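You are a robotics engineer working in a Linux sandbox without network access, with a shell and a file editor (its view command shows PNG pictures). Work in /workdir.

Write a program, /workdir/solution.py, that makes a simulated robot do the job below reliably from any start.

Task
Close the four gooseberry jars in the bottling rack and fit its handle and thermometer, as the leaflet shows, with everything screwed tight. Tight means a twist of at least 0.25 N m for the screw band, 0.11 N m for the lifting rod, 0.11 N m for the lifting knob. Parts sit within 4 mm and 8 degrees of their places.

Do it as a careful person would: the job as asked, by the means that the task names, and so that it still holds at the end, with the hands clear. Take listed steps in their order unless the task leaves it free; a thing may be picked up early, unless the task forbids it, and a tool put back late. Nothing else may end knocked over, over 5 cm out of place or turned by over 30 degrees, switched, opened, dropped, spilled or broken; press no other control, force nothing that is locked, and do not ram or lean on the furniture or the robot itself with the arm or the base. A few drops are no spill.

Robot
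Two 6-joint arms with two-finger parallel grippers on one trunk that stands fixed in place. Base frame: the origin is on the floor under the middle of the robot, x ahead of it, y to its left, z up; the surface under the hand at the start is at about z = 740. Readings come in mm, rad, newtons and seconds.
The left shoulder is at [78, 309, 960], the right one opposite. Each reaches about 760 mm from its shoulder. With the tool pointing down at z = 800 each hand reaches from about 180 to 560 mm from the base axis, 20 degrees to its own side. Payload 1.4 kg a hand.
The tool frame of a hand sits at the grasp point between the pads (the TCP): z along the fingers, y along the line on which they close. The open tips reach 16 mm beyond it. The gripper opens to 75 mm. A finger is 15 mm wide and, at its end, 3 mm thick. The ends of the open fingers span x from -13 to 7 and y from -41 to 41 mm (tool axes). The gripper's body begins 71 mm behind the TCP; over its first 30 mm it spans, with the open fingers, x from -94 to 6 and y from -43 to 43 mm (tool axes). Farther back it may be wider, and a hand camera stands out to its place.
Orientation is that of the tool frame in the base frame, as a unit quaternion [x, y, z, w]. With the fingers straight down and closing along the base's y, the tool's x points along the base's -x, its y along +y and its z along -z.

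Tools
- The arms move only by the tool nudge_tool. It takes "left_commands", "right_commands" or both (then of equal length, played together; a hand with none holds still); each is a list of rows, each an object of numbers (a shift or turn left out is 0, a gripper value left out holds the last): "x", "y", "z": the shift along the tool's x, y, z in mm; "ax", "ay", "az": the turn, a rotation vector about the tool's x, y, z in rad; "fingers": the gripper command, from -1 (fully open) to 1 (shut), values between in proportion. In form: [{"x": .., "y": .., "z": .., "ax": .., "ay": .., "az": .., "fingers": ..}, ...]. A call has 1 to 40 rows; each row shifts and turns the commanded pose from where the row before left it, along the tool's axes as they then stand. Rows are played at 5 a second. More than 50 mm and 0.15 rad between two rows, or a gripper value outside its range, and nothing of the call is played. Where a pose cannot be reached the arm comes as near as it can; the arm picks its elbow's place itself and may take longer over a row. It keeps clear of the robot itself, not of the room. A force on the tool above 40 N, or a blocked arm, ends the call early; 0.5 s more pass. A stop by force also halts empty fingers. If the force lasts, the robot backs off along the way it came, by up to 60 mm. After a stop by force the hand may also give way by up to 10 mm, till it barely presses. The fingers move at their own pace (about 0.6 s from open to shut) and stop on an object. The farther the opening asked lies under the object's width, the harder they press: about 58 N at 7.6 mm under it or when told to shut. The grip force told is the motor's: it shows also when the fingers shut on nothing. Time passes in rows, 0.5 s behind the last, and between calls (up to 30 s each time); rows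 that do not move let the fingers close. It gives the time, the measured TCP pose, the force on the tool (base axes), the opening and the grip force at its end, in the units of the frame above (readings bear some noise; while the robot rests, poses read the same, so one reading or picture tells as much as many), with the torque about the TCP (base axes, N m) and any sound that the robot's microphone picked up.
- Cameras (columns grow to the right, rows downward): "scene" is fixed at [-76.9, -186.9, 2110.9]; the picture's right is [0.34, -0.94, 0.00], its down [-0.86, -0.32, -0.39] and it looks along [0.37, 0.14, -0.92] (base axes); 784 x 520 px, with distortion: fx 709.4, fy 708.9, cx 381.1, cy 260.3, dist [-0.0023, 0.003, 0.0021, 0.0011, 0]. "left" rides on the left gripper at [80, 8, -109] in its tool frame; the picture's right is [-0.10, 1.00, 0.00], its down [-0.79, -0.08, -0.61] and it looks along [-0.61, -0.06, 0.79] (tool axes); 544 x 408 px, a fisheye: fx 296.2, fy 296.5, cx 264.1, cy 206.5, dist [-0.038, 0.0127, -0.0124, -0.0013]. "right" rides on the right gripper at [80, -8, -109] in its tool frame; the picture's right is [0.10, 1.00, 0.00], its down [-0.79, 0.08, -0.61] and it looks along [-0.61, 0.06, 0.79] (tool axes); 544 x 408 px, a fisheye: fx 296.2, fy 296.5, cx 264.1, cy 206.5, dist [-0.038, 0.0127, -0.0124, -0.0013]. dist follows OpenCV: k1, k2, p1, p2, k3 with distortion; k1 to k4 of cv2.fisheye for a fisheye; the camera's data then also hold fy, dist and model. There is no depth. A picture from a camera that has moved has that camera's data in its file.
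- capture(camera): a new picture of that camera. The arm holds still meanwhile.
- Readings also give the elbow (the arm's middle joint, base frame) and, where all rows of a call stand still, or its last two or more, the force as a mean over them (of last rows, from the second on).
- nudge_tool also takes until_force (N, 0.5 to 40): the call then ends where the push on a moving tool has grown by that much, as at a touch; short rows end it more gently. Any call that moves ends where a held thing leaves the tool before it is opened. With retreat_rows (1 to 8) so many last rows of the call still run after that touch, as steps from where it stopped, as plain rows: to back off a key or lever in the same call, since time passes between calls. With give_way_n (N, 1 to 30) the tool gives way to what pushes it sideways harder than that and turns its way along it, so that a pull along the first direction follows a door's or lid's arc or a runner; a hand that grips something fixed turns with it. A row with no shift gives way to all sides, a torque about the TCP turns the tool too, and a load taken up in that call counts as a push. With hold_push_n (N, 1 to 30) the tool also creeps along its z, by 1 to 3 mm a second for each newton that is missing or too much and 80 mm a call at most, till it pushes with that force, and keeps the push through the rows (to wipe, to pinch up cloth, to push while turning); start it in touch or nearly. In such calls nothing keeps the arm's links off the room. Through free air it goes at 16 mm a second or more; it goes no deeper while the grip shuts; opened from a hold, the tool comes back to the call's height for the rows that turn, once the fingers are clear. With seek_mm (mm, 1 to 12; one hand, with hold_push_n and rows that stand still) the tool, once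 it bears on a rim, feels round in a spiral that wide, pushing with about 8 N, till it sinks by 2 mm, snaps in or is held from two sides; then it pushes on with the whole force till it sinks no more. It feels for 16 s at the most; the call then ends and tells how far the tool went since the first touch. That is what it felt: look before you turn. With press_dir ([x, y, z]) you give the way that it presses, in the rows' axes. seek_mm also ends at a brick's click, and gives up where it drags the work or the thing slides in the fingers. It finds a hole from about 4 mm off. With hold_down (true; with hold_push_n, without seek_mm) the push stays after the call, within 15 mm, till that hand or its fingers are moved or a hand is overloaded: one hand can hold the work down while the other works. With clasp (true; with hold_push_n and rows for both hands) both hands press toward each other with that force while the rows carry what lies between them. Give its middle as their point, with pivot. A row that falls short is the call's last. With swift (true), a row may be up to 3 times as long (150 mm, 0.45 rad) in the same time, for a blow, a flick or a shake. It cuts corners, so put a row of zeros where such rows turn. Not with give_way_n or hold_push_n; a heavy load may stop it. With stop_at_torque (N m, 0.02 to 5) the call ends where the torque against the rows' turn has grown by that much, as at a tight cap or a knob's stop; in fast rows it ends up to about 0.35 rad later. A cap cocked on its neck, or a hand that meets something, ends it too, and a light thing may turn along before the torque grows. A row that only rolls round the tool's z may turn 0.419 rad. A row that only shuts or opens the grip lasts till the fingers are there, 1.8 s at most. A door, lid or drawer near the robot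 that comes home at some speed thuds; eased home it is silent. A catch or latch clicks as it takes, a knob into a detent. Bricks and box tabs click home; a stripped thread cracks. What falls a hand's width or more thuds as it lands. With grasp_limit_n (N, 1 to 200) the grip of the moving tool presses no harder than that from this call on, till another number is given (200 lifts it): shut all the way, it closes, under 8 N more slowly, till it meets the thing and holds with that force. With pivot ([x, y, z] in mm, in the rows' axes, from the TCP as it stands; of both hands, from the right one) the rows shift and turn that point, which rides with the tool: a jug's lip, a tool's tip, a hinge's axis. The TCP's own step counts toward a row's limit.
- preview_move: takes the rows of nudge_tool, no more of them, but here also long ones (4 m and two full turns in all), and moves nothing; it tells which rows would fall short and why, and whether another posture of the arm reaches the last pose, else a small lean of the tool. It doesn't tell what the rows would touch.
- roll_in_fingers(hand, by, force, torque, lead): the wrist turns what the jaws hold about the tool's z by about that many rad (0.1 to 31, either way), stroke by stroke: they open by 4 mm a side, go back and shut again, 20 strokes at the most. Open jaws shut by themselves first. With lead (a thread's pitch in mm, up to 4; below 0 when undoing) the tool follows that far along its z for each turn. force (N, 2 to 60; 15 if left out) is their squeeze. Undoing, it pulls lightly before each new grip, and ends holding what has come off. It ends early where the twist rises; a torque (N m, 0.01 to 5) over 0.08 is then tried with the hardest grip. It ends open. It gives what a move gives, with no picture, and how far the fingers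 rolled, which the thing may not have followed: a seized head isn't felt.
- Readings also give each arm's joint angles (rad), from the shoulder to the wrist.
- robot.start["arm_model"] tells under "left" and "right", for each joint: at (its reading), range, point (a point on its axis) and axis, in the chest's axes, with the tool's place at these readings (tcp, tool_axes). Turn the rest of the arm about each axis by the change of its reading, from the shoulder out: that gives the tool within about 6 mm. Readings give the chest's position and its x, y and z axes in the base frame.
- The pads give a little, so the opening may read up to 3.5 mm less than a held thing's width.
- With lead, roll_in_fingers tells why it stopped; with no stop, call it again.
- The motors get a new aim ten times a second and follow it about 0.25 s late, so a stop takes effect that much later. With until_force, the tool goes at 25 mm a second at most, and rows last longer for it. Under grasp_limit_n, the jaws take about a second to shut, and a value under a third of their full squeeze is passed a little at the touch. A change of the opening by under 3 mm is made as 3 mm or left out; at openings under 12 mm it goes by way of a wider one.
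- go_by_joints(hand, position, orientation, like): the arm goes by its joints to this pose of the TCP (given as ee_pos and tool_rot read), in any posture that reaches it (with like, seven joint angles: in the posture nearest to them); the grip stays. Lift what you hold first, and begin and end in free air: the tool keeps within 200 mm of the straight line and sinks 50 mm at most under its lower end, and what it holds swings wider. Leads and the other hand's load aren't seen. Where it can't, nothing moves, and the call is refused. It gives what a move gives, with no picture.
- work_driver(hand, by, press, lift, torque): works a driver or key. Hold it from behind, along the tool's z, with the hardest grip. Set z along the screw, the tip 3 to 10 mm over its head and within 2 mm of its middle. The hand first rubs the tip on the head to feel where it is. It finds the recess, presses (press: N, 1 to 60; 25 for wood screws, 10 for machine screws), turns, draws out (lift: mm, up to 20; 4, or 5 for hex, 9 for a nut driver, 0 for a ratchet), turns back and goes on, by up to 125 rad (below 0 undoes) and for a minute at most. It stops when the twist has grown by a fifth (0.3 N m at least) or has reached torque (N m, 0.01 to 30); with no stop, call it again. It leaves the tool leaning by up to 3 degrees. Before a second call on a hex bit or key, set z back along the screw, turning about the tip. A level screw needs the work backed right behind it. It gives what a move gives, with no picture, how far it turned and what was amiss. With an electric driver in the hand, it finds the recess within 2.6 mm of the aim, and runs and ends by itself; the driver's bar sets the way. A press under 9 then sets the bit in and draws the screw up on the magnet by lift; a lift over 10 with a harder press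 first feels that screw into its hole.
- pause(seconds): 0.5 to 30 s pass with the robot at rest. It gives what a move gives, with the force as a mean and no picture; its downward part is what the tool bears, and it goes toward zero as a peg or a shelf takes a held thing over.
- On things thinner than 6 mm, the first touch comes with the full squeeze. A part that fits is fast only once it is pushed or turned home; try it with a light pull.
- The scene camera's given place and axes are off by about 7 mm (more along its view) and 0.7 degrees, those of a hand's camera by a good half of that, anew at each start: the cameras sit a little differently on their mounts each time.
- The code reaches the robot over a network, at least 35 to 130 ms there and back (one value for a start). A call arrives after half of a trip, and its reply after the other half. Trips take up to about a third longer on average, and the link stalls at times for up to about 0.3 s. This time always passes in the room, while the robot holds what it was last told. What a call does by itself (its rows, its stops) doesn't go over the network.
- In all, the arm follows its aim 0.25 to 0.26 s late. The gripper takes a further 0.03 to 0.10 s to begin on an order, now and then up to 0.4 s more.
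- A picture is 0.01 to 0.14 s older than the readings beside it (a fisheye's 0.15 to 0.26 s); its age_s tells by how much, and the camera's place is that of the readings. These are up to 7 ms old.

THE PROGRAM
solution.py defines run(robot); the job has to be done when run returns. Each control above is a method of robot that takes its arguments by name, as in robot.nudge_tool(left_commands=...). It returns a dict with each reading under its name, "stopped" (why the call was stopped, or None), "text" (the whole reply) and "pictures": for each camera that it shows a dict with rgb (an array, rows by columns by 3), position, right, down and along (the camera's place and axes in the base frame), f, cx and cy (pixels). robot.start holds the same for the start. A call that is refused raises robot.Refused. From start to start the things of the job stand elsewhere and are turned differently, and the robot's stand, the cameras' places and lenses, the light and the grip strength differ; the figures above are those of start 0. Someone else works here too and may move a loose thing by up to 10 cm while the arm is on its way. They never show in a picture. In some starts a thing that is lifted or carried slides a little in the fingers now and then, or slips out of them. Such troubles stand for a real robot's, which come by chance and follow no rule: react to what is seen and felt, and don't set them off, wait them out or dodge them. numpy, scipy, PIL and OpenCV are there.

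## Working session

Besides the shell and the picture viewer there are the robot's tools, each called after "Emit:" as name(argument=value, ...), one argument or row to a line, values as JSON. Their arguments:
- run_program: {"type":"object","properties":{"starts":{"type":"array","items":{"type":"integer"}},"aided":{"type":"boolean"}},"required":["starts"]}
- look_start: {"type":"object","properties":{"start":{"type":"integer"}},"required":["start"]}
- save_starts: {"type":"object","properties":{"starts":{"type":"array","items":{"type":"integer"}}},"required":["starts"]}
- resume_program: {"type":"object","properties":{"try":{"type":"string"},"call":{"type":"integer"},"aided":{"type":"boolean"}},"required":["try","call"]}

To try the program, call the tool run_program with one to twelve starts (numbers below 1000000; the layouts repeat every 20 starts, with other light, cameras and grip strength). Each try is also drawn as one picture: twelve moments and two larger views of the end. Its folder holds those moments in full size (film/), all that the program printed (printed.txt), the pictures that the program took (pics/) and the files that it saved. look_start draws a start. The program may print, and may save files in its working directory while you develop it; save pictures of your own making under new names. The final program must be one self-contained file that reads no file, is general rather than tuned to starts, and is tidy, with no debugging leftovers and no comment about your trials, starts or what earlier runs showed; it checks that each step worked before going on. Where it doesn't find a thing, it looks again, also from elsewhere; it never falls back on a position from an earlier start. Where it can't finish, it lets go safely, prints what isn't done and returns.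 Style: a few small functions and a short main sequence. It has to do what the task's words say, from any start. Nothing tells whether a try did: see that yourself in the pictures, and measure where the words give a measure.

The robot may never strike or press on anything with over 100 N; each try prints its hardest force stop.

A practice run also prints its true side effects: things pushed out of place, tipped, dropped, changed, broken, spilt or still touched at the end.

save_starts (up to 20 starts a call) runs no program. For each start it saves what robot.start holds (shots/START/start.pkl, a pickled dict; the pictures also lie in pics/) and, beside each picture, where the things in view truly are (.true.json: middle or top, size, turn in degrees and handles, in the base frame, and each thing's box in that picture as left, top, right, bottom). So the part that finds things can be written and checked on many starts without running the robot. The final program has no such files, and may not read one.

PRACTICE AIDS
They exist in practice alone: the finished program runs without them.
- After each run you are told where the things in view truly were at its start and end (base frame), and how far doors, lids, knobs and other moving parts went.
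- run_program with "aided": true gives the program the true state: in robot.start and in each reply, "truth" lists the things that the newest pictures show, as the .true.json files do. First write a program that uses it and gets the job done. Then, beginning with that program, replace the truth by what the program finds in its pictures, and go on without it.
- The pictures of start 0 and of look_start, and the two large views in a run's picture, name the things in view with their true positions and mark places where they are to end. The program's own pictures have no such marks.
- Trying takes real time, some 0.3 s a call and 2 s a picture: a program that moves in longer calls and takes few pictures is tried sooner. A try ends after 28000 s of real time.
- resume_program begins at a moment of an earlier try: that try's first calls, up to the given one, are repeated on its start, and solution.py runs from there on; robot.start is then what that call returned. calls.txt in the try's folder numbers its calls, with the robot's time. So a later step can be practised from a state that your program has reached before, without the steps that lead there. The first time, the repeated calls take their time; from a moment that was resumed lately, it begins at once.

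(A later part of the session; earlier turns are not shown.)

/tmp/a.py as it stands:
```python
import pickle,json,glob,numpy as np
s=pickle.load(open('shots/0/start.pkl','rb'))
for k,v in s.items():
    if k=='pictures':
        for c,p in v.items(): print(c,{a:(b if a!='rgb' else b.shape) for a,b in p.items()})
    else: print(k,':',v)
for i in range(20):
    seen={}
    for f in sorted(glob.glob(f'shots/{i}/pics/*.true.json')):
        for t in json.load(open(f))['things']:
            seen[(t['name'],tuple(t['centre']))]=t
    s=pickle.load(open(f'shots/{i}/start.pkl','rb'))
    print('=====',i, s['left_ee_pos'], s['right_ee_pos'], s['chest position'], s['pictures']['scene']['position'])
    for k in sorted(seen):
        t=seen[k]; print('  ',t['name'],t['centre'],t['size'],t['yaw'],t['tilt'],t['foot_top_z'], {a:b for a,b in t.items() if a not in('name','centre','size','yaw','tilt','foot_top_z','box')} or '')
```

```bash
cd /workdir; cat > /tmp/m.py <<'E'
import cv2,numpy as np
for k,ids in enumerate([[1,2,3,4],[5,6,7,8],[9,10,11,12],[13,14,15,16],[17,18,19,0]]):
    ims=[cv2.imread(f'shots/{i}/pics/000_scene.png') for i in ids]
    for im,i in zip(ims,ids): cv2.putText(im,str(i),(5,25),0,1,(0,255,255),2)
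    cv2.imwrite(f'/tmp/sc{k}.png',np.vstack([np.hstack(ims[:2]),np.hstack(ims[2:])]))
E
python3 /tmp/m.py; python3 /tmp/a.py | grep -v rubber | sed -n '/===== 11/,$p'
```

```text
===== 11 [290.7, 416.4, 955.4] [323.1, -227.4, 999.6] [-0.1, 0.2, 960.0] [ 275.6 -180.8 1867. ]
   bottling rack [516.0, -75.0, 765.0] [176.0, 180.0, 50.0] -84.0 0 [740.0, 790.0] 
   bottling thermometer [598.0, 283.0, 821.0] [17.0, 17.0, 143.0] -84.0 0 [750.0, 893.0] 
   glass lid [339.0, 221.0, 761.0] [43.0, 43.0, 22.0] -84.0 0 [750.0, 772.0] 
   glass lid [395.0, 329.0, 751.0] [43.0, 43.0, 22.0] -74.0 0 [740.0, 762.0] 
   glass lid [457.0, 191.0, 761.0] [43.0, 43.0, 22.0] -84.0 0 [750.0, 772.0] 
   glass lid [532.0, 200.0, 761.0] [43.0, 43.0, 22.0] -84.0 0 [750.0, 772.0] 
   gooseberry jar [349.0, -415.0, 786.0] [52.0, 60.0, 73.0] 10.0 0 [750.0, 823.0] 
   gooseberry jar [353.0, -164.0, 776.0] [52.0, 60.0, 73.0] -18.0 0 [740.0, 813.0] 
   gooseberry jar [391.0, -284.0, 786.0] [52.0, 60.0, 73.0] 24.0 0 [750.0, 823.0] 
   gooseberry jar [664.0, -138.0, 776.0] [52.0, 60.0, 73.0] 0.0 0 [740.0, 813.0] 
   screw band [457.0, -397.0, 760.0] [52.0, 52.0, 21.0] -85.0 0 [750.0, 771.0] 
   screw band [639.0, -458.0, 750.0] [52.0, 52.0, 21.0] 16.0 0 [740.0, 761.0] 
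===== 12 [259.3, 81.9, 1019.3] [352.3, -179.4, 957.0] [0.1, 0.1, 960.0] [ 133.6  259.2 1789.6]
   bottling rack [424.0, -96.0, 765.0] [176.0, 180.0, 50.0] -89.0 0 [740.0, 790.0] 
   bottling thermometer [517.0, 268.0, 821.0] [17.0, 17.0, 143.0] -94.0 0 [750.0, 893.0] 
   glass lid [275.0, 256.0, 761.0] [43.0, 43.0, 22.0] 145.0 0 [750.0, 772.0] 
   glass lid [362.0, 204.0, 761.0] [43.0, 43.0, 22.0] -94.0 0 [750.0, 772.0] 
   glass lid [437.0, 199.0, 761.0] [43.0, 43.0, 22.0] -94.0 0 [750.0, 772.0] 
   glass lid [438.0, 293.0, 761.0] [43.0, 43.0, 22.0] 151.0 0 [750.0, 772.0] 
   gooseberry jar [247.0, -203.0, 781.0] [52.0, 60.0, 73.0] 97.0 13 [740.0, 822.0] 
   gooseberry jar [249.0, -369.0, 786.0] [52.0, 60.0, 73.0] 12.0 0 [750.0, 823.0] 
   gooseberry jar [326.0, -276.0, 786.0] [52.0, 60.0, 73.0] 9.0 0 [750.0, 823.0] 
   gooseberry jar [571.0, -312.0, 782.0] [52.0, 60.0, 73.0] 2.0 17 [739.0, 826.0] 
   screw band [272.0, -129.0, 750.0] [52.0, 52.0, 21.0] 27.0 0 [740.0, 761.0] 
   screw band [354.0, -377.0, 760.0] [52.0, 52.0, 21.0] -93.0 0 [750.0, 771.0] 
===== 13 [269.9, 450.5, 990.6] [302.3, -142.5, 1007.7] [0.1, -0.0, 960.0] [ 268.4 1014.4 1679.8]
   bottling rack [458.0, -62.0, 765.0] [176.0, 180.0, 50.0] -90.0 0 [740.0, 790.0] 
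   bottling thermometer [560.0, 285.0, 821.0] [17.0, 17.0, 143.0] -90.0 0 [750.0, 893.0] 
   glass lid [281.0, 301.0, 752.0] [43.0, 43.0, 22.0] -100.0 5 [739.0, 765.0] 
   glass lid [410.0, 210.0, 761.0] [43.0, 43.0, 22.0] -90.0 0 [750.0, 772.0] 
   glass lid [485.0, 210.0, 761.0] [43.0, 43.0, 22.0] -90.0 0 [750.0, 772.0] 
   glass lid [500.0, 377.0, 751.0] [43.0, 43.0, 22.0] -165.0 0 [740.0, 762.0] 
   gooseberry jar [299.0, -162.0, 776.0] [52.0, 60.0, 73.0] 87.0 0 [740.0, 813.0] 
   gooseberry jar [375.0, -257.0, 786.0] [52.0, 60.0, 73.0] -99.0 0 [750.0, 823.0] 
   gooseberry jar [584.0, -226.0, 786.0] [52.0, 60.0, 73.0] -9.0 0 [750.0, 823.0] 
   gooseberry jar [604.0, -128.0, 776.0] [52.0, 60.0, 73.0] 164.0 0 [740.0, 813.0] 
   screw band [386.0, -421.0, 750.0] [52.0, 52.0, 21.0] 176.0 0 [740.0, 761.0] 
   screw band [410.0, -333.0, 760.0] [52.0, 52.0, 21.0] -90.0 0 [750.0, 771.0] 
===== 14 [298.8, 407.1, 991.9] [341.5, -314.6, 957.7] [0.2, -0.1, 960.2] [ 177.9 -230.1 1846.4]
   bottling rack [536.0, -171.0, 765.0] [176.0, 180.0, 50.0] -87.0 0 [740.0, 790.0] 
   bottling thermometer [610.0, 135.0, 821.0] [17.0, 17.0, 143.0] -90.0 0 [750.0, 893.0] 
   glass lid [390.0, 192.0, 755.0] [43.0, 43.0, 22.0] 163.0 36 [730.0, 780.0] 
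   glass lid [460.0, 60.0, 761.0] [43.0, 43.0, 22.0] -90.0 0 [750.0, 772.0] 
   glass lid [513.0, 213.0, 751.0] [43.0, 43.0, 22.0] 94.0 0 [740.0, 762.0] 
   glass lid [535.0, 60.0, 761.0] [43.0, 43.0, 22.0] -90.0 0 [750.0, 772.0] 
   gooseberry jar [370.0, -186.0, 776.0] [52.0, 60.0, 73.0] -176.0 0 [740.0, 813.0] 
   gooseberry jar [419.0, -378.0, 786.0] [52.0, 60.0, 73.0] -46.0 0 [750.0, 823.0] 
   gooseberry jar [552.0, -407.0, 786.0] [52.0, 60.0, 73.0] 178.0 0 [750.0, 823.0] 
   gooseberry jar [636.0, -351.0, 786.0] [52.0, 60.0, 73.0] -45.0 0 [750.0, 823.0] 
   screw band [376.0, -544.0, 757.0] [52.0, 52.0, 21.0] -152.0 15 [737.0, 776.0] 
   screw band [460.0, -483.0, 760.0] [52.0, 52.0, 21.0] -90.0 0 [750.0, 771.0] 
===== 15 [246.0, 486.6, 1004.7] [278.7, -442.0, 956.1] [-0.0, -0.1, 960.0] [ 194.7  -74.3 1844.8]
   bottling rack [519.0, 62.0, 765.0] [176.0, 180.0, 50.0] -101.0 0 [740.0, 790.0] 
   bottling thermometer [602.0, 415.0, 821.0] [17.0, 17.0, 143.0] -87.0 0 [750.0, 893.0] 
   glass lid [394.0, 378.0, 761.0] [43.0, 43.0, 22.0] -4.0 0 [750.0, 772.0] 
   glass lid [455.0, 333.0, 761.0] [43.0, 43.0, 22.0] -87.0 0 [750.0, 772.0] 
   glass lid [530.0, 337.0, 761.0] [43.0, 43.0, 22.0] -87.0 0 [750.0, 772.0] 
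   glass lid [662.0, 363.0, 752.0] [43.0, 43.0, 22.0] -76.0 5 [739.0, 765.0] 
   gooseberry jar [451.0, -124.0, 786.0] [52.0, 60.0, 73.0] -41.0 0 [750.0, 823.0] 
   gooseberry jar [549.0, -314.0, 776.0] [52.0, 60.0, 73.0] 133.0 0 [740.0, 813.0] 
   gooseberry jar [558.0, -155.0, 786.0] [52.0, 60.0, 73.0] 107.0 0 [750.0, 823.0] 
   gooseberry jar [646.0, -73.0, 783.0] [52.0, 60.0, 73.0] 177.0 25 [734.0, 833.0] 
   screw band [360.0, -308.0, 756.0] [52.0, 52.0, 21.0] 165.0 12 [740.0, 772.0] 
   screw band [463.0, -239.0, 760.0] [52.0, 52.0, 21.0] -86.0 0 [750.0, 771.0] 
===== 16 [301.5, 394.3, 954.7] [352.2, -348.4, 957.5] [-0.1, -0.0, 960.1] [ 338.6 -425.4 1844.9]
   bottling rack [511.0, -197.0, 765.0] [176.0, 180.0, 50.0] -88.0 0 [740.0, 790.0] 
   bottling thermometer [610.0, 135.0, 821.0] [17.0, 17.0, 143.0] -90.0 0 [750.0, 893.0] 
   glass lid [460.0, 60.0, 761.0] [43.0, 43.0, 22.0] -90.0 0 [750.0, 772.0] 
   glass lid [535.0, 60.0, 761.0] [43.0, 43.0, 22.0] -90.0 0 [750.0, 772.0] 
   glass lid [603.0, 216.0, 751.0] [43.0, 43.0, 22.0] -144.0 0 [740.0, 762.0] 
   glass lid [651.0, -148.0, 751.0] [43.0, 43.0, 22.0] -98.0 0 [740.0, 762.0] 
   gooseberry jar [361.0, -211.0, 776.0] [52.0, 60.0, 73.0] 135.0 0 [740.0, 813.0] 
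   gooseberry jar [446.0, -582.0, 776.0] [52.0, 60.0, 73.0] -54.0 0 [740.0, 813.0] 
   gooseberry jar [481.0, -355.0, 786.0] [52.0, 60.0, 73.0] -84.0 0 [750.0, 823.0] 
   gooseberry jar [693.0, -376.0, 776.0] [52.0, 60.0, 73.0] 173.0 0 [740.0, 813.0] 
   screw band [460.0, -483.0, 760.0] [52.0, 52.0, 21.0] -90.0 0 [750.0, 771.0] 
   screw band [679.0, -554.0, 750.0] [52.0, 52.0, 21.0] -19.0 0 [740.0, 761.0] 
===== 17 [294.5, 156.0, 1023.4] [314.7, -112.3, 957.4] [-0.0, -0.2, 960.1] [ 243.4  783.6 1418.8]
   bottling rack [394.0, 22.0, 765.0] [176.0, 180.0, 50.0] -89.0 0 [740.0, 790.0] 
   bottling thermometer [510.0, 335.0, 821.0] [17.0, 17.0, 143.0] -90.0 0 [750.0, 893.0] 
   glass lid [251.0, 1.0, 751.0] [43.0, 43.0, 22.0] 3.0 0 [740.0, 762.0] 
   glass lid [360.0, 260.0, 761.0] [43.0, 43.0, 22.0] -90.0 0 [750.0, 772.0] 
   glass lid [435.0, 260.0, 761.0] [43.0, 43.0, 22.0] -90.0 0 [750.0, 772.0] 
   glass lid [601.0, 374.0, 751.0] [43.0, 43.0, 22.0] 52.0 0 [740.0, 762.0] 
   gooseberry jar [256.0, -375.0, 776.0] [52.0, 60.0, 73.0] 160.0 0 [740.0, 813.0] 
   gooseberry jar [491.0, -365.0, 776.0] [52.0, 60.0, 73.0] 117.0 0 [740.0, 813.0] 
   gooseberry jar [551.0, -88.0, 776.0] [52.0, 60.0, 73.0] -90.0 0 [740.0, 813.0] 
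   gooseberry jar [601.0, -336.0, 776.0] [52.0, 60.0, 73.0] -56.0 0 [740.0, 813.0] 
   screw band [273.0, -118.0, 756.0] [52.0, 52.0, 21.0] -115.0 13 [738.0, 774.0] 
   screw band [360.0, -283.0, 760.0] [52.0, 52.0, 21.0] -90.0 0 [750.0, 771.0] 
===== 18 [282.4, 429.8, 957.3] [327.1, -220.6, 957.6] [0.0, -0.0, 960.0] [ 262.8  164.4 1798.8]
   bottling rack [467.0, -28.0, 765.0] [176.0, 180.0, 50.0] -88.0 0 [740.0, 790.0] 
   bottling thermometer [560.0, 285.0, 821.0] [17.0, 17.0, 143.0] -90.0 0 [750.0, 893.0] 
   glass lid [329.0, 376.0, 751.0] [43.0, 43.0, 22.0] 54.0 0 [740.0, 762.0] 
   glass lid [410.0, 210.0, 761.0] [43.0, 43.0, 22.0] -90.0 0 [750.0, 772.0] 
   glass lid [485.0, 210.0, 761.0] [43.0, 43.0, 22.0] -90.0 0 [750.0, 772.0] 
   glass lid [604.0, 34.0, 751.0] [43.0, 43.0, 22.0] -110.0 0 [740.0, 762.0] 
   gooseberry jar [308.0, -170.0, 781.0] [52.0, 60.0, 73.0] 126.0 11 [738.0, 824.0] 
   gooseberry jar [449.0, -213.0, 786.0] [52.0, 60.0, 73.0] 1.0 0 [750.0, 823.0] 
   gooseberry jar [621.0, -414.0, 776.0] [52.0, 60.0, 73.0] 101.0 0 [740.0, 813.0] 
   gooseberry jar [627.0, -257.0, 782.0] [52.0, 60.0, 73.0] 138.0 14 [737.0, 826.0] 
   screw band [299.0, -315.0, 760.0] [52.0, 52.0, 21.0] -4.0 0 [750.0, 771.0] 
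   screw band [410.0, -342.0, 760.0] [52.0, 52.0, 21.0] -89.0 0 [750.0, 771.0] 
===== 19 [347.3, 187.6, 957.9] [323.4, -80.0, 957.1] [-0.1, 0.1, 960.0] [-127.9  732.7 1442.3]
   bottling rack [469.0, 61.0, 765.0] [176.0, 180.0, 50.0] -93.0 0 [740.0, 790.0] 
   bottling thermometer [560.0, 385.0, 821.0] [17.0, 17.0, 143.0] -90.0 0 [750.0, 893.0] 
   glass lid [320.0, 337.0, 761.0] [43.0, 43.0, 22.0] 41.0 0 [750.0, 772.0] 
   glass lid [410.0, 310.0, 761.0] [43.0, 43.0, 22.0] -90.0 0 [750.0, 772.0] 
   glass lid [469.0, 422.0, 761.0] [43.0, 43.0, 22.0] -169.0 0 [750.0, 772.0] 
   glass lid [485.0, 310.0, 761.0] [43.0, 43.0, 22.0] -90.0 0 [750.0, 772.0] 
   gooseberry jar [298.0, -317.0, 776.0] [52.0, 60.0, 73.0] 13.0 0 [740.0, 813.0] 
   gooseberry jar [305.0, 24.0, 776.0] [52.0, 60.0, 73.0] 140.0 0 [740.0, 813.0] 
   gooseberry jar [579.0, -326.0, 776.0] [52.0, 60.0, 73.0] 82.0 0 [740.0, 813.0] 
   gooseberry jar [626.0, -131.0, 782.0] [52.0, 60.0, 73.0] -80.0 15 [738.0, 826.0] 
   screw band [410.0, -233.0, 760.0] [52.0, 52.0, 21.0] -90.0 0 [750.0, 771.0] 
   screw band [527.0, -163.0, 760.0] [52.0, 52.0, 21.0] 98.0 0 [750.0, 771.0] 
```

View /tmp/sc0.png

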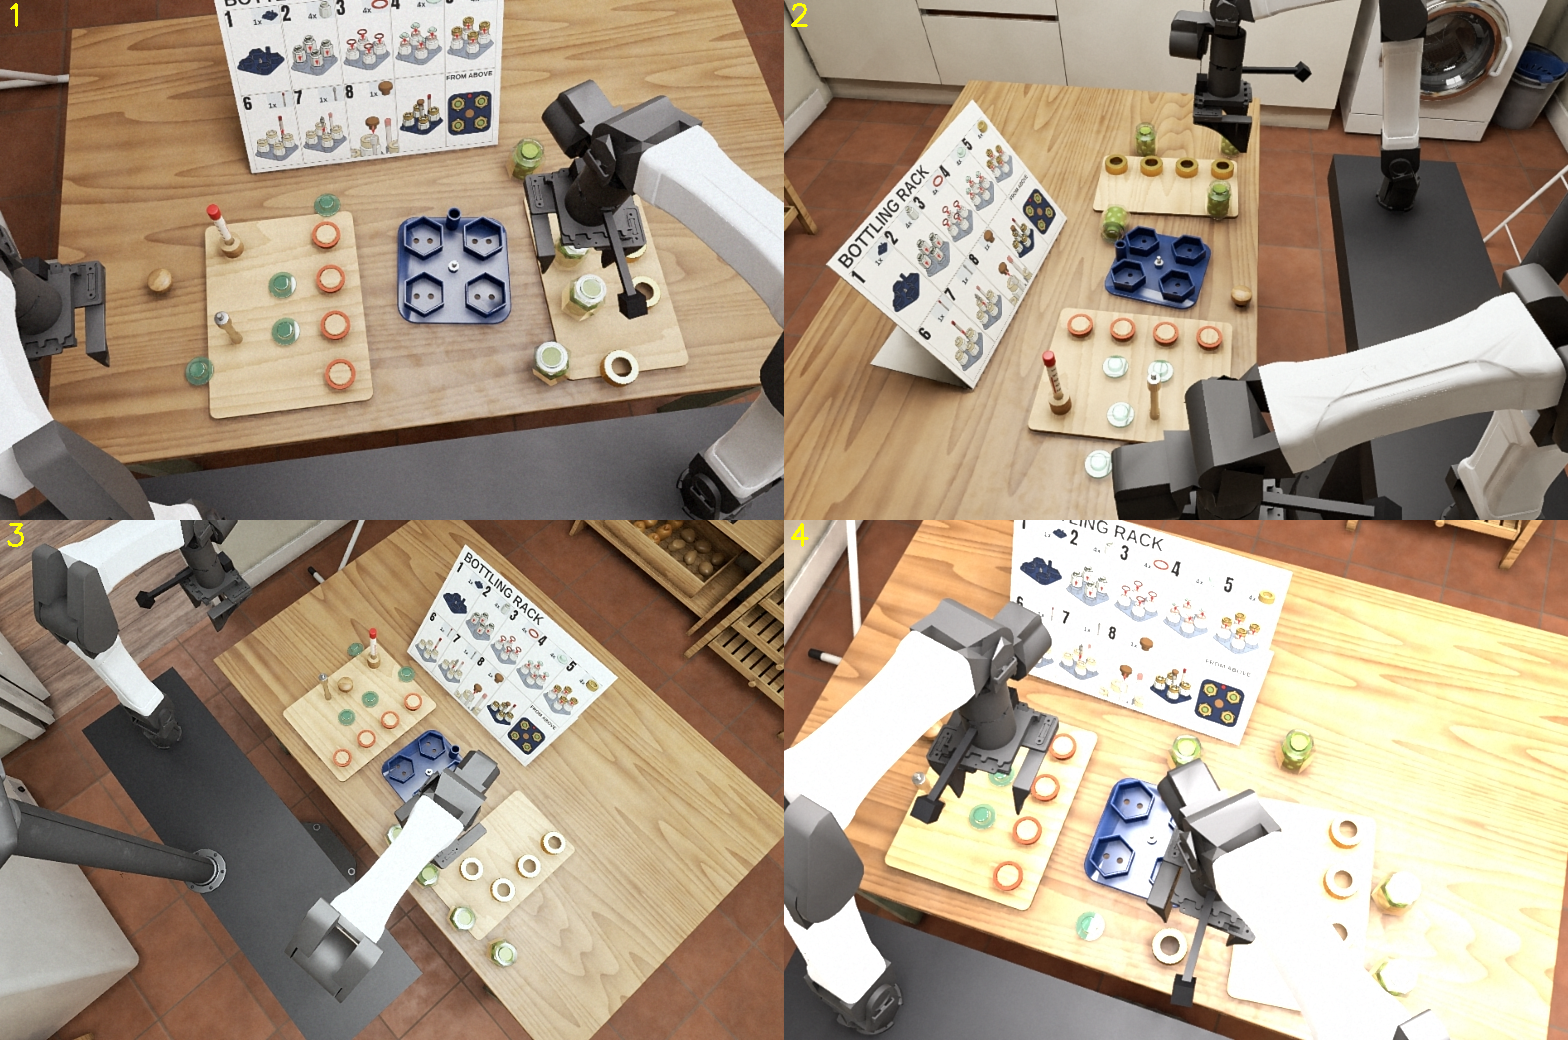

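View /workdir/runs/002_start1/pics/000_scene.png

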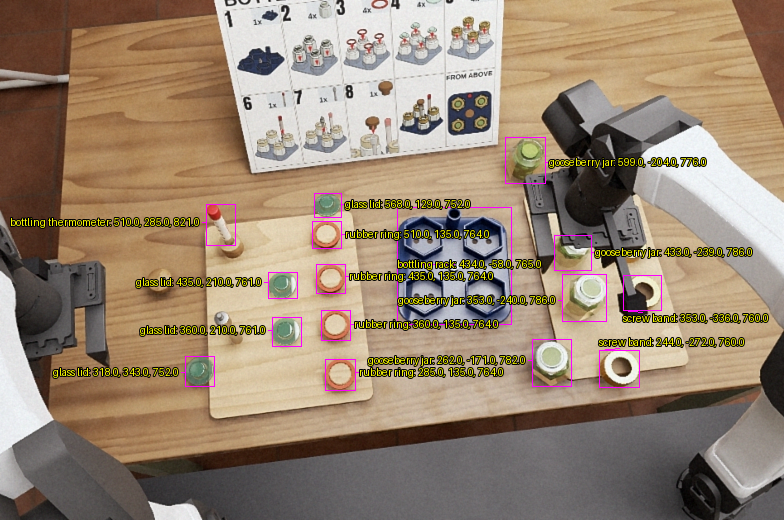

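View /tmp/sc1.png

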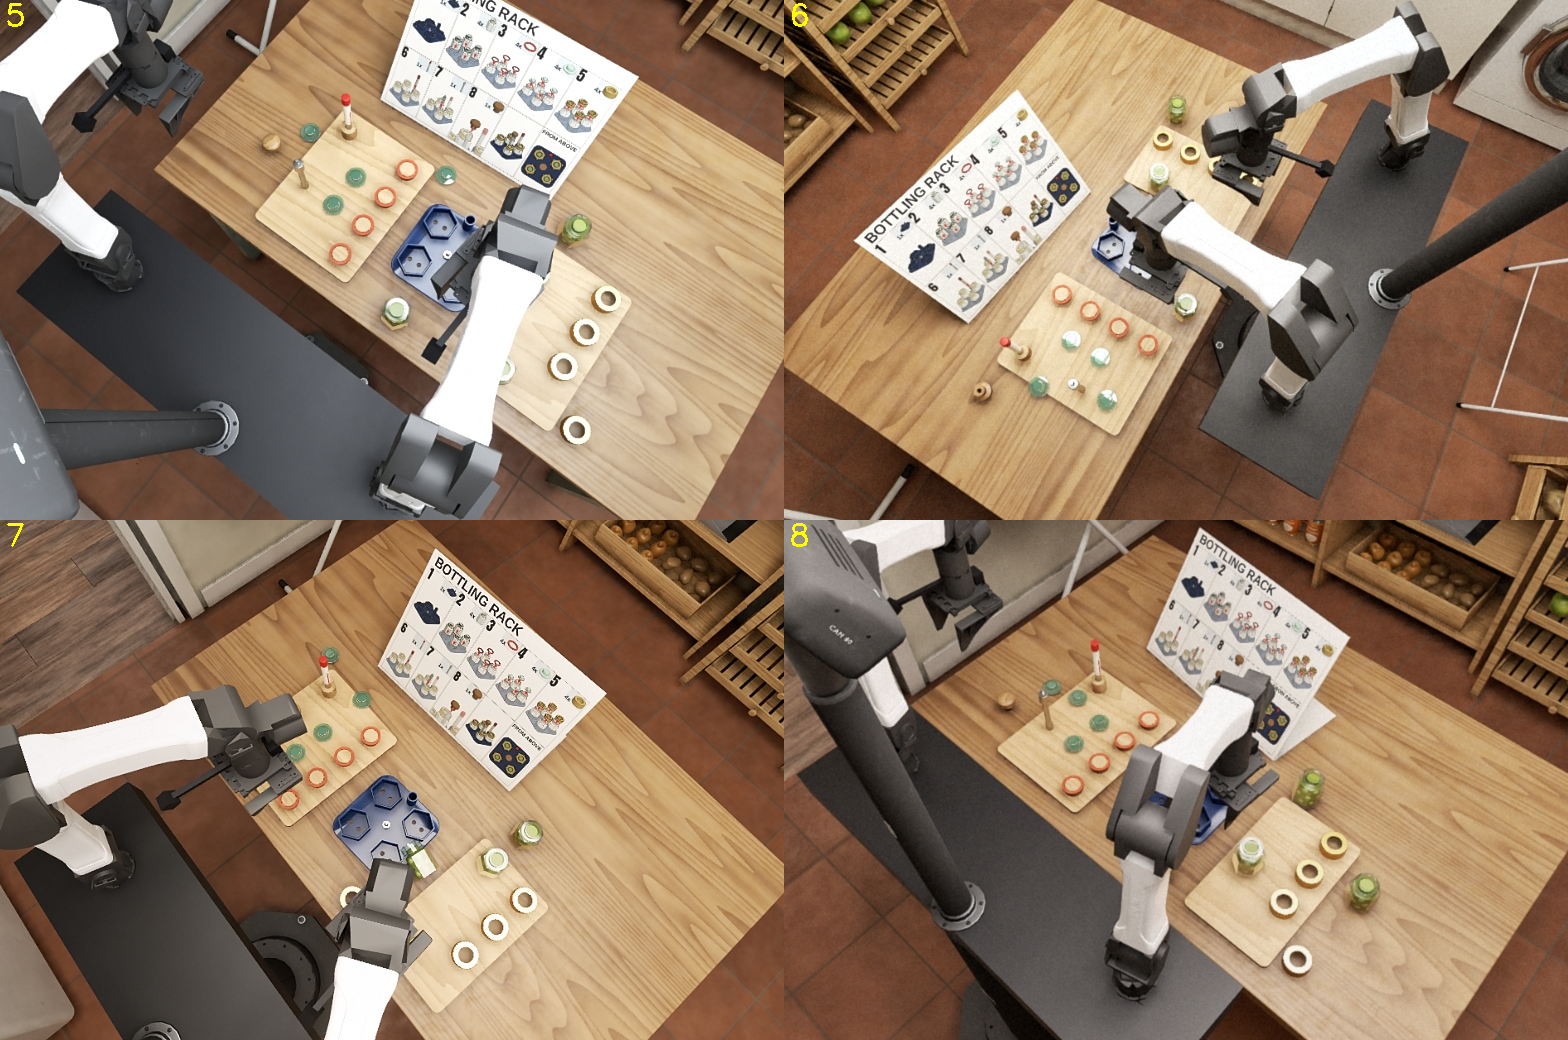

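View /tmp/sc2.png

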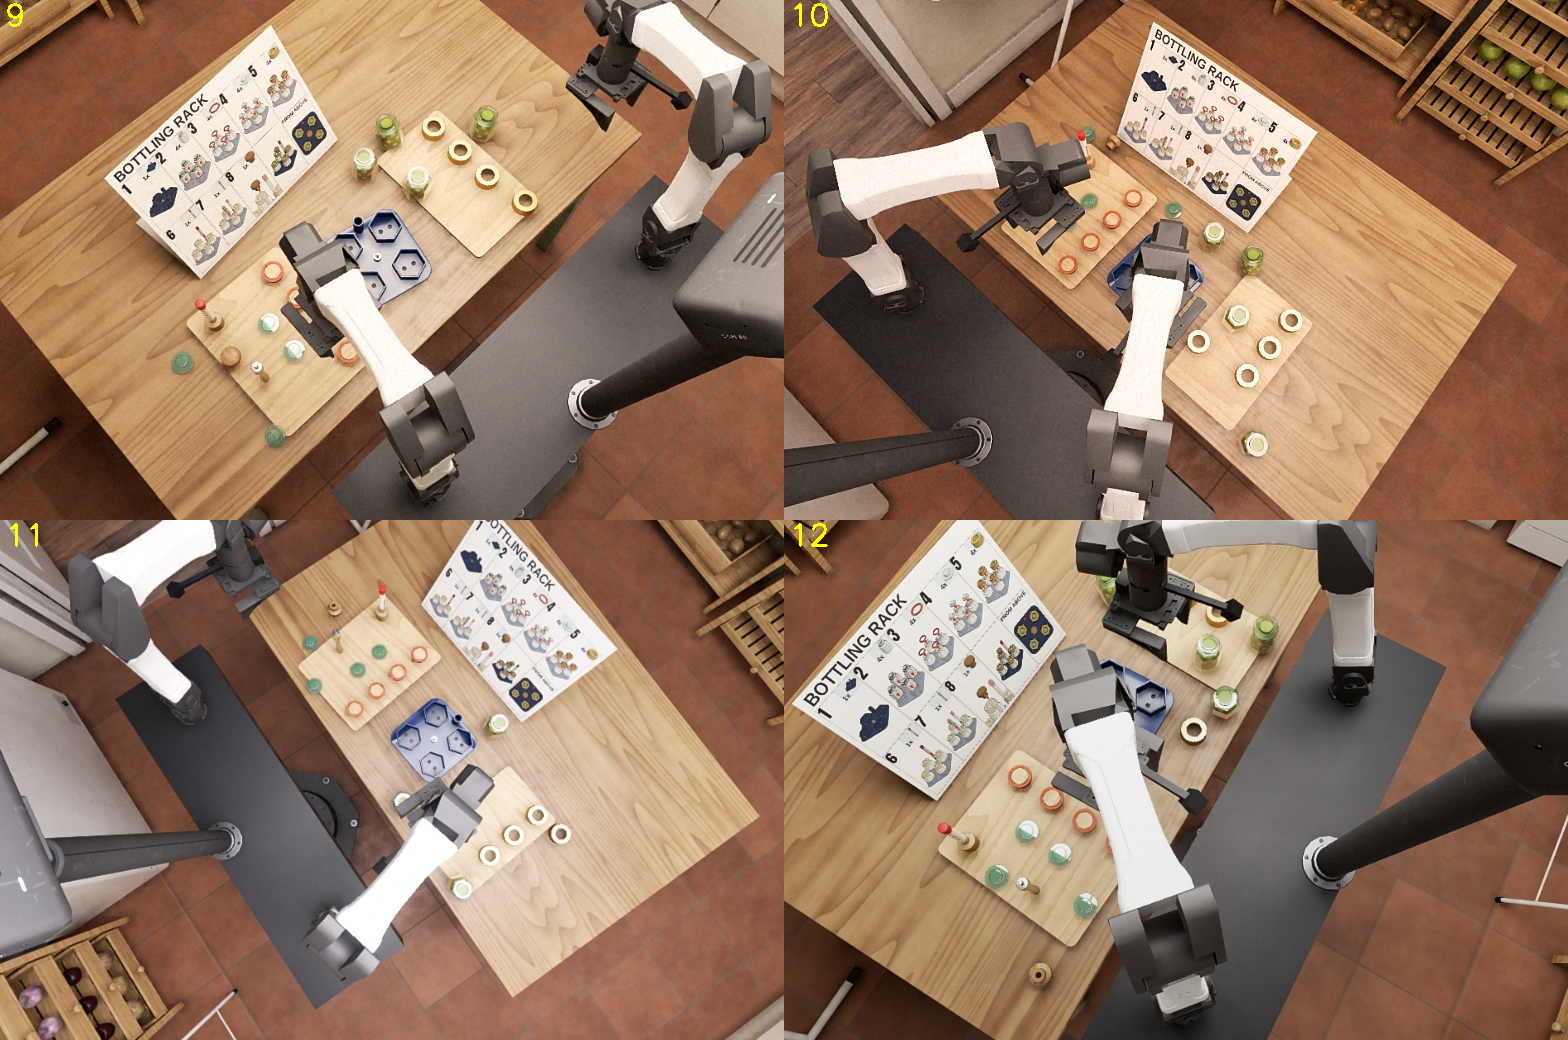

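View /tmp/sc3.png

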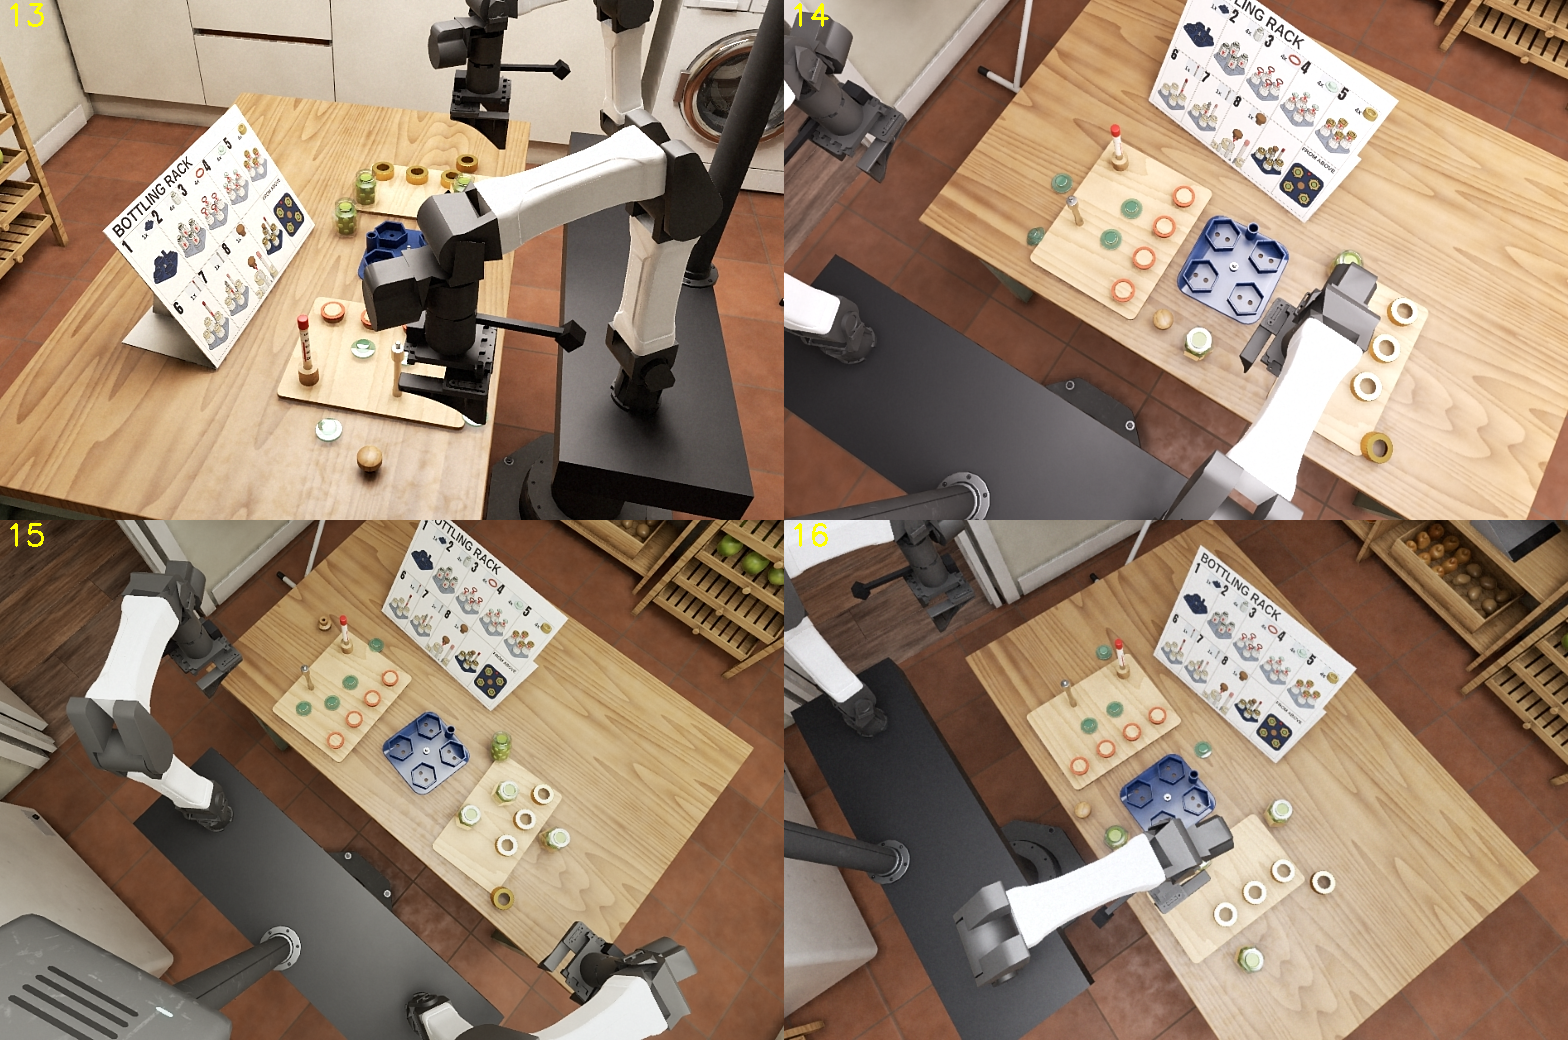

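View /tmp/sc4.png

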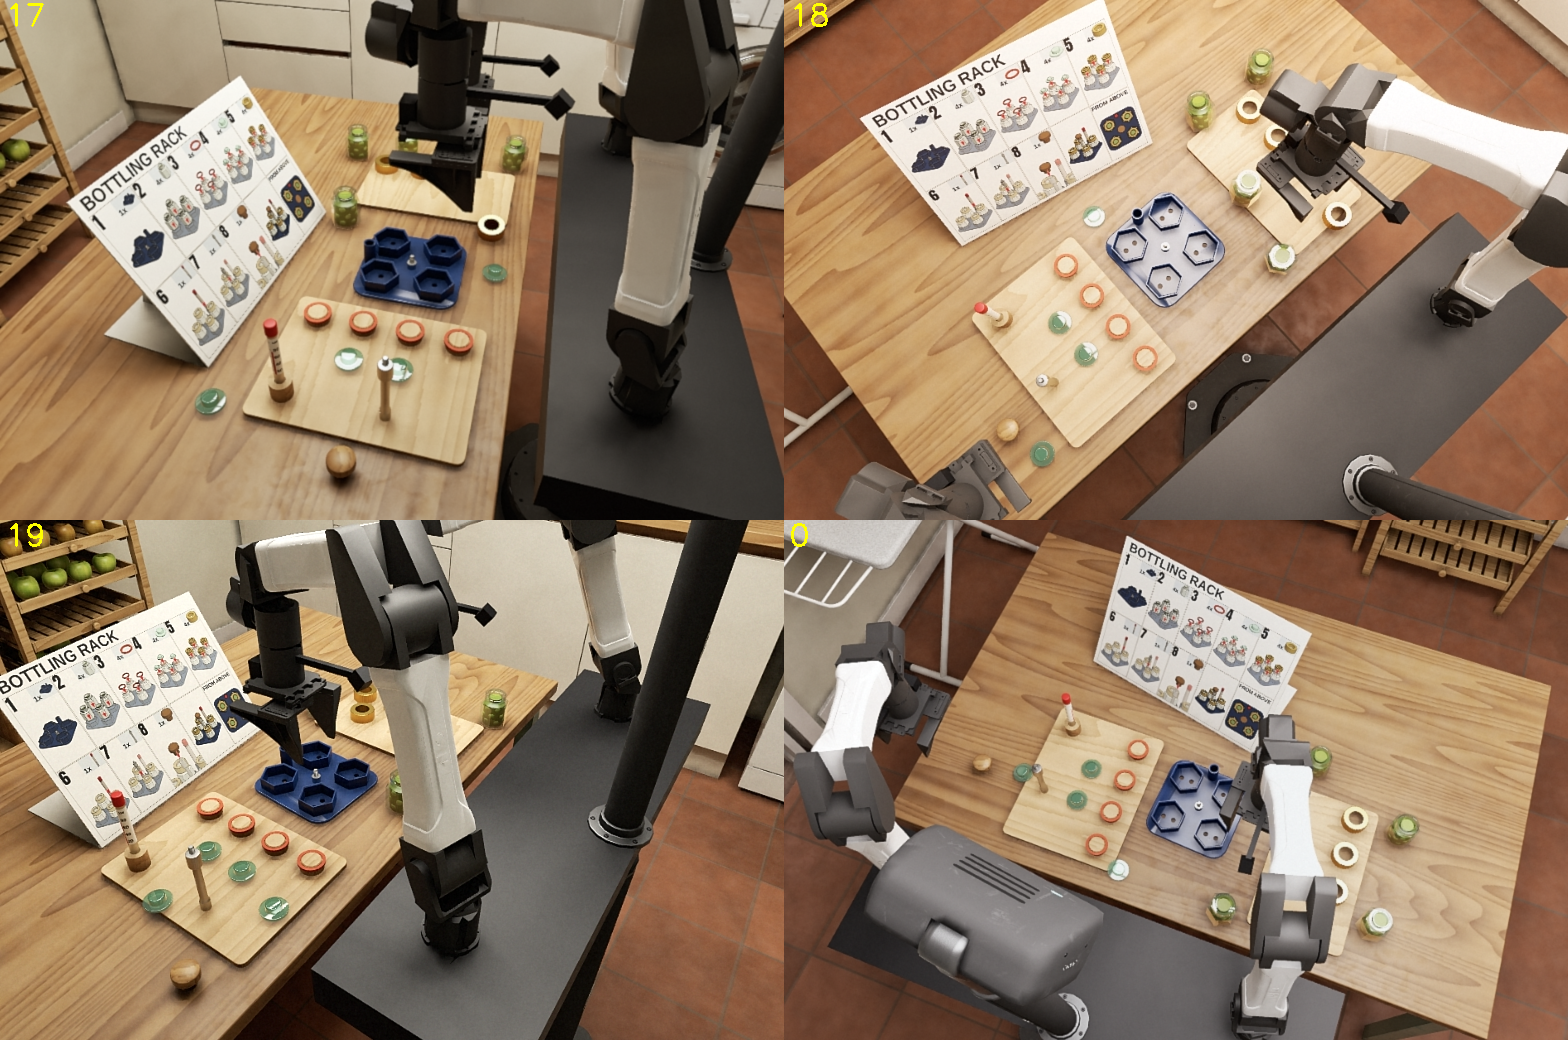

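```bash
mkdir -p /workdir/dev; cd /workdir; cat > solution.py <<'E'
import numpy as np, pickle, os, time
from scipy.spatial.transform import Rotation as Rot
LOG=[]
def keep(r,tag):
    d={k:v for k,v in r.items()}
    d['tag']=tag; LOG.append(d); return r
def pose(r,h):
    return np.array(r[h+'_ee_pos'],float), Rot.from_quat(r[h+'_tool_rot']).as_matrix()
def down(yaw=0,pitch=0):
    return Rot.from_euler('z',yaw,degrees=True).as_matrix()@Rot.from_euler('y',-pitch,degrees=True).as_matrix()@np.diag([-1.,1,-1])
def rows_to(p0,R0,p1,R1,step=30,ang=0.12):
    rv=Rot.from_matrix(R0.T@R1).as_rotvec()
    n=int(max(1,np.ceil(np.linalg.norm(p1-p0)/step),np.ceil(np.linalg.norm(rv)/ang)))
    rows=[];R=R0
    for i in range(n):
        d=R.T@(p1-p0)/n
        rows.append(dict(x=d[0],y=d[1],z=d[2],ax=rv[0]/n,ay=rv[1]/n,az=rv[2]/n))
        R=R@Rot.from_rotvec(rv/n).as_matrix()
    return [{k:float(v) for k,v in r.items()} for r in rows]
def run(robot):
    print(os.getcwd(), os.listdir('.'), [a for a in dir(robot) if not a.startswith('_')])
    r=keep(robot.start,'start')
    print(r.get('truth'))
    cmd={h:pose(r,h) for h in('left','right')}
    def go(h,p,R,tag,pic=True):
        p=np.array(p,float)
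        t=time.time()
        r=keep(robot.nudge_tool(**{h+'_commands':rows_to(*cmd[h],p,R)}),tag)
        cmd[h]=(p,R)
        q,Q=pose(r,h)
        print(tag,'err',np.round(q-p,1),np.round(np.degrees(Rot.from_matrix(Q@R.T).as_rotvec()),2),r['stopped'],list(r.get('pictures',{})),r['clock'],r[h+'_contact_force'],round(time.time()-t,2))
        if pic:
            t=time.time()
            r=keep(robot.capture(camera=h),tag+'_pic')
            q,Q=pose(r,h)
            print('   pic err',np.round(q-p,1),np.round(np.degrees(Rot.from_matrix(Q@R.T).as_rotvec()),2),r['clock'],round(time.time()-t,2))
        return r
    r=go('right',[400,-250,1000],down(),'a'); print(r['text'])
    r=go('right',[520,-150,1000],down(0,20),'leafR')
    r=go('right',[600,-120,930],down(0,20),'leafR2')
    r=go('right',[600,-20,930],down(0,20),'leafR3')
    r=go('right',[600,60,930],down(0,20),'leafR4')
    r=go('right',[440,-76,880],down(),'rack')
    r=go('right',[440,-76,820],down(),'rack2')
    r=go('right',[440,-300,900],down(),'mid',False)
    r=go('right',[440,-383,800],down(),'band')
    r=go('right',[440,-383,880],down(),'up',False)
    r=go('right',[527,-476,850],down(),'jar')
    r=go('right',[400,-400,960],down(),'up',False)
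    r=go('left',[400,130,980],down(),'up')
    r=go('left',[400,120,810],down(),'ring')
    r=go('left',[400,120,960],down(),'up',False)
    r=go('left',[360,235,940],down(),'rod')
    r=go('left',[510,235,940],down(),'thermo')
    r=go('left',[380,370,940],down(),'up',False)
    r=go('left',[380,370,810],down(),'knob')
    keep(robot.capture(camera='scene'),'scene')
    pickle.dump(LOG,open('log.pkl','wb'))
E
```

```text
(no output)
```

Emit:
run_program(
  starts=[0],
  aided=true,
)

```text
start 0: the program crashed; ended at 1 s after 2 calls; force stops 0; side effects: none; picture: runs/003_start0/film.png
truly, at the start (base frame, mm): bottling rack middle [437.0, -76.0, 765.0], turned -94.0 degrees; gooseberry jar middle [324.0, -470.0, 776.0], turned 68.0 degrees; rubber ring middle [285.0, 85.0, 764.0], turned -90.0 degrees; glass lid middle [255.0, 27.0, 752.0], turned 80.0 degrees; gooseberry jar middle [611.0, -277.0, 776.0], turned 149.0 degrees; rubber ring middle [360.0, 85.0, 764.0], turned -90.0 degrees; glass lid middle [360.0, 160.0, 761.0], turned -90.0 degrees; gooseberry jar middle [527.0, -476.0, 776.0], turned 65.0 degrees; rubber ring middle [435.0, 85.0, 764.0], turned -90.0 degrees; glass lid middle [435.0, 160.0, 761.0], turned -90.0 degrees; gooseberry jar middle [249.0, -190.0, 776.0], turned -98.0 degrees; rubber ring middle [510.0, 85.0, 764.0], turned -90.0 degrees; glass lid middle [380.0, 293.0, 752.0], turned -110.0 degrees; bottling thermometer middle [510.0, 235.0, 821.0], turned -90.0 degrees; screw band middle [257.0, -346.0, 760.0], turned -45.0 degrees; screw band middle [360.0, -383.0, 760.0], turned -90.0 degrees
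truly, at the end (base frame, mm): bottling rack middle [437.0, -76.0, 765.0], turned -94.0 degrees; gooseberry jar middle [324.0, -470.0, 776.0], turned 68.0 degrees; rubber ring middle [285.0, 85.0, 764.0], turned -90.0 degrees; glass lid middle [255.0, 27.0, 752.0], turned 80.0 degrees; gooseberry jar middle [611.0, -277.0, 776.0], turned 149.0 degrees; rubber ring middle [360.0, 85.0, 764.0], turned -90.0 degrees; glass lid middle [360.0, 160.0, 761.0], turned -90.0 degrees; gooseberry jar middle [527.0, -476.0, 776.0], turned 65.0 degrees; rubber ring middle [435.0, 85.0, 764.0], turned -90.0 degrees; glass lid middle [435.0, 160.0, 761.0], turned -90.0 degrees; gooseberry jar middle [249.0, -190.0, 776.0], turned -98.0 degrees; rubber ring middle [510.0, 85.0, 764.0], turned -90.0 degrees; glass lid middle [380.0, 293.0, 752.0], turned -110.0 degrees; bottling thermometer middle [510.0, 235.0, 821.0], turned -90.0 degrees; screw band middle [257.0, -346.0, 760.0], turned -45.0 degrees; screw band middle [360.0, -383.0, 760.0], turned -90.0 degrees
e': [255.0, 27.0, 752.0], 'size': [43.0, 43.0, 22.0], 'yaw': 80.0, 'tilt': 5, 'foot_top_z': [739.0, 765.0]}, {'name': 'gooseberry jar', 'centre': [611.0, -277.0, 776.0], 'size': [52.0, 60.0, 73.0], 'yaw': 149.0, 'tilt': 0, 'foot_top_z': [740.0, 813.0]}, {'name': 'rubber ring', 'centre': [360.0, 85.0, 764.0], 'size': [44.0, 44.0, 4.0], 'yaw': -90.0, 'tilt': 0, 'foot_top_z': [762.0, 765.0]}, {'name': 'glass lid', 'centre': [360.0, 160.0, 761.0], 'size': [43.0, 43.0, 22.0], 'yaw': -90.0, 'tilt': 0, 'foot_top_z': [750.0, 772.0]}, {'name': 'gooseberry jar', 'centre': [527.0, -476.0, 776.0], 'size': [52.0, 60.0, 73.0], 'yaw': 65.0, 'tilt': 0, 'foot_top_z': [740.0, 813.0]}, {'name': 'rubber ring', 'centre': [435.0, 85.0, 764.0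], 'size': [44.0, 44.0, 4.0], 'yaw': -90.0, 'tilt': 0, 'foot_top_z': [762.0, 765.0]}, {'name': 'glass lid', 'centre': [435.0, 160.0, 761.0], 'size': [43.0, 43.0, 22.0], 'yaw': -90.0, 'tilt': 0, 'foot_top_z': [750.0, 772.0]}, {'name': 'gooseberry jar', 'centre': [249.0, -190.0, 776.0], 'size': [52.0, 60.0, 73.0], 'yaw': -98.0, 'tilt': 0, 'foot_top_z': [740.0, 813.0]}, {'name': 'rubber ring', 'centre': [510.0, 85.0, 764.0], 'size': [44.0, 44.0, 4.0], 'yaw': -90.0, 'tilt': 0, 'foot_top_z': [762.0, 765.0]}, {'name': 'glass lid', 'centre': [380.0, 293.0, 752.0], 'size': [43.0, 43.0, 22.0], 'yaw': -110.0, 'tilt': 5, 'foot_top_z': [738.0, 765.0]}, {'name': 'bottling thermometer', 'centre': [510.0, 235.0, 821.0], 'size': [17.0, 17.0, 143.0], 'yaw': -90.0, 'tilt': 0, 'foot_top_z': [750.0, 893.0]}, {'name': 'screw band', 'centre': [257.0, -346.0, 760.0], 'size': [52.0, 52.0, 21.0], 'yaw': -45.0, 'tilt': 0, 'foot_top_z': [750.0, 771.0]}, {'name': 'screw band', 'centre': [360.0, -383.0, 760.0], 'size': [52.0, 52.0, 21.0], 'yaw': -90.0, 'tilt': 0, 'foot_top_z': [750.0, 771.0]}]
a err [-1.8  0.4  0.7] [ 0.23  0.34 -0.11] None [] 1.4 [-5.8, 0.5, -1.7] 0.97
Traceback (most recent call last):
  File "solution.py", line 38, in run
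    r=go('right',[400,-250,1000],down(),'a'); print(r['text'])
  File "solution.py", line 35, in go
    q,Q=pose(r,h)
        ~~~~^^^^^
  File "solution.py", line 8, in pose
    return np.array(r[h+'_ee_pos'],float), Rot.from_quat(r[h+'_tool_rot']).as_matrix()
                    ~^^^^^^^^^^^^^
KeyError: 'right_ee_pos'
```

```bash
cd /workdir; ls -R runs/003_start0; head -c 600 runs/003_start0/printed.txt; cat runs/003_start0/calls.txt; python3 - <<'E'
import re
s=open('/workdir/solution.py').read()
s=s.replace("""            q,Q=pose(r,h)
            print('   pic err',np.round(q-p,1),np.round(np.degrees(Rot.from_matrix(Q@R.T).as_rotvec()),2),r['clock'],round(time.time()-t,2))
""","""            if tag=='a': print(list(r),time.time()-t)
""").replace("    print(r.get('truth'))\n","")
open('/workdir/solution.py','w').write(s)
E
```

```text
runs/003_start0:
calls.txt
film
film.png
pics
printed.txt
solution.py

runs/003_start0/film:
00_0s.png
01_0s.png
02_0s.png
03_0s.png
04_0s.png
05_0s.png
06_1s.png
07_1s.png
08_1s.png
09_1s.png
10_1s.png
11_1s.png

runs/003_start0/pics:
000_left.json
000_left.png
000_right.json
000_right.png
000_scene.json
000_scene.png
002_right.json
002_right.png
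/workdir/runs/003_start0 ['.link', 'solution.py', 'printed.txt', 'pics'] ['Refused', 'start']
[{'name': 'bottling rack', 'centre': [437.0, -76.0, 765.0], 'size': [176.0, 180.0, 50.0], 'yaw': -94.0, 'tilt': 0, 'foot_top_z': [740.0, 790.0]}, {'name': 'gooseberry jar', 'centre': [324.0, -470.0, 776.0], 'size': [52.0, 60.0, 73.0], 'yaw': 68.0, 'tilt': 0, 'foot_top_z': [740.0, 813.0]}, {'name': 'rubber ring', 'centre': [285.0, 85.0, 764.0], 'size': [44.0, 44.0, 4.0], 'yaw': -90.0, 'tilt': 0, 'foot_top_z': [762.0, 765.0]}, {'name': 'glass lid', 'centre': [255.0, 27.0, 752.0], 'size': [43.0, 43.0, 221 1.4 s nudge_tool
2 1.4 s capture
```

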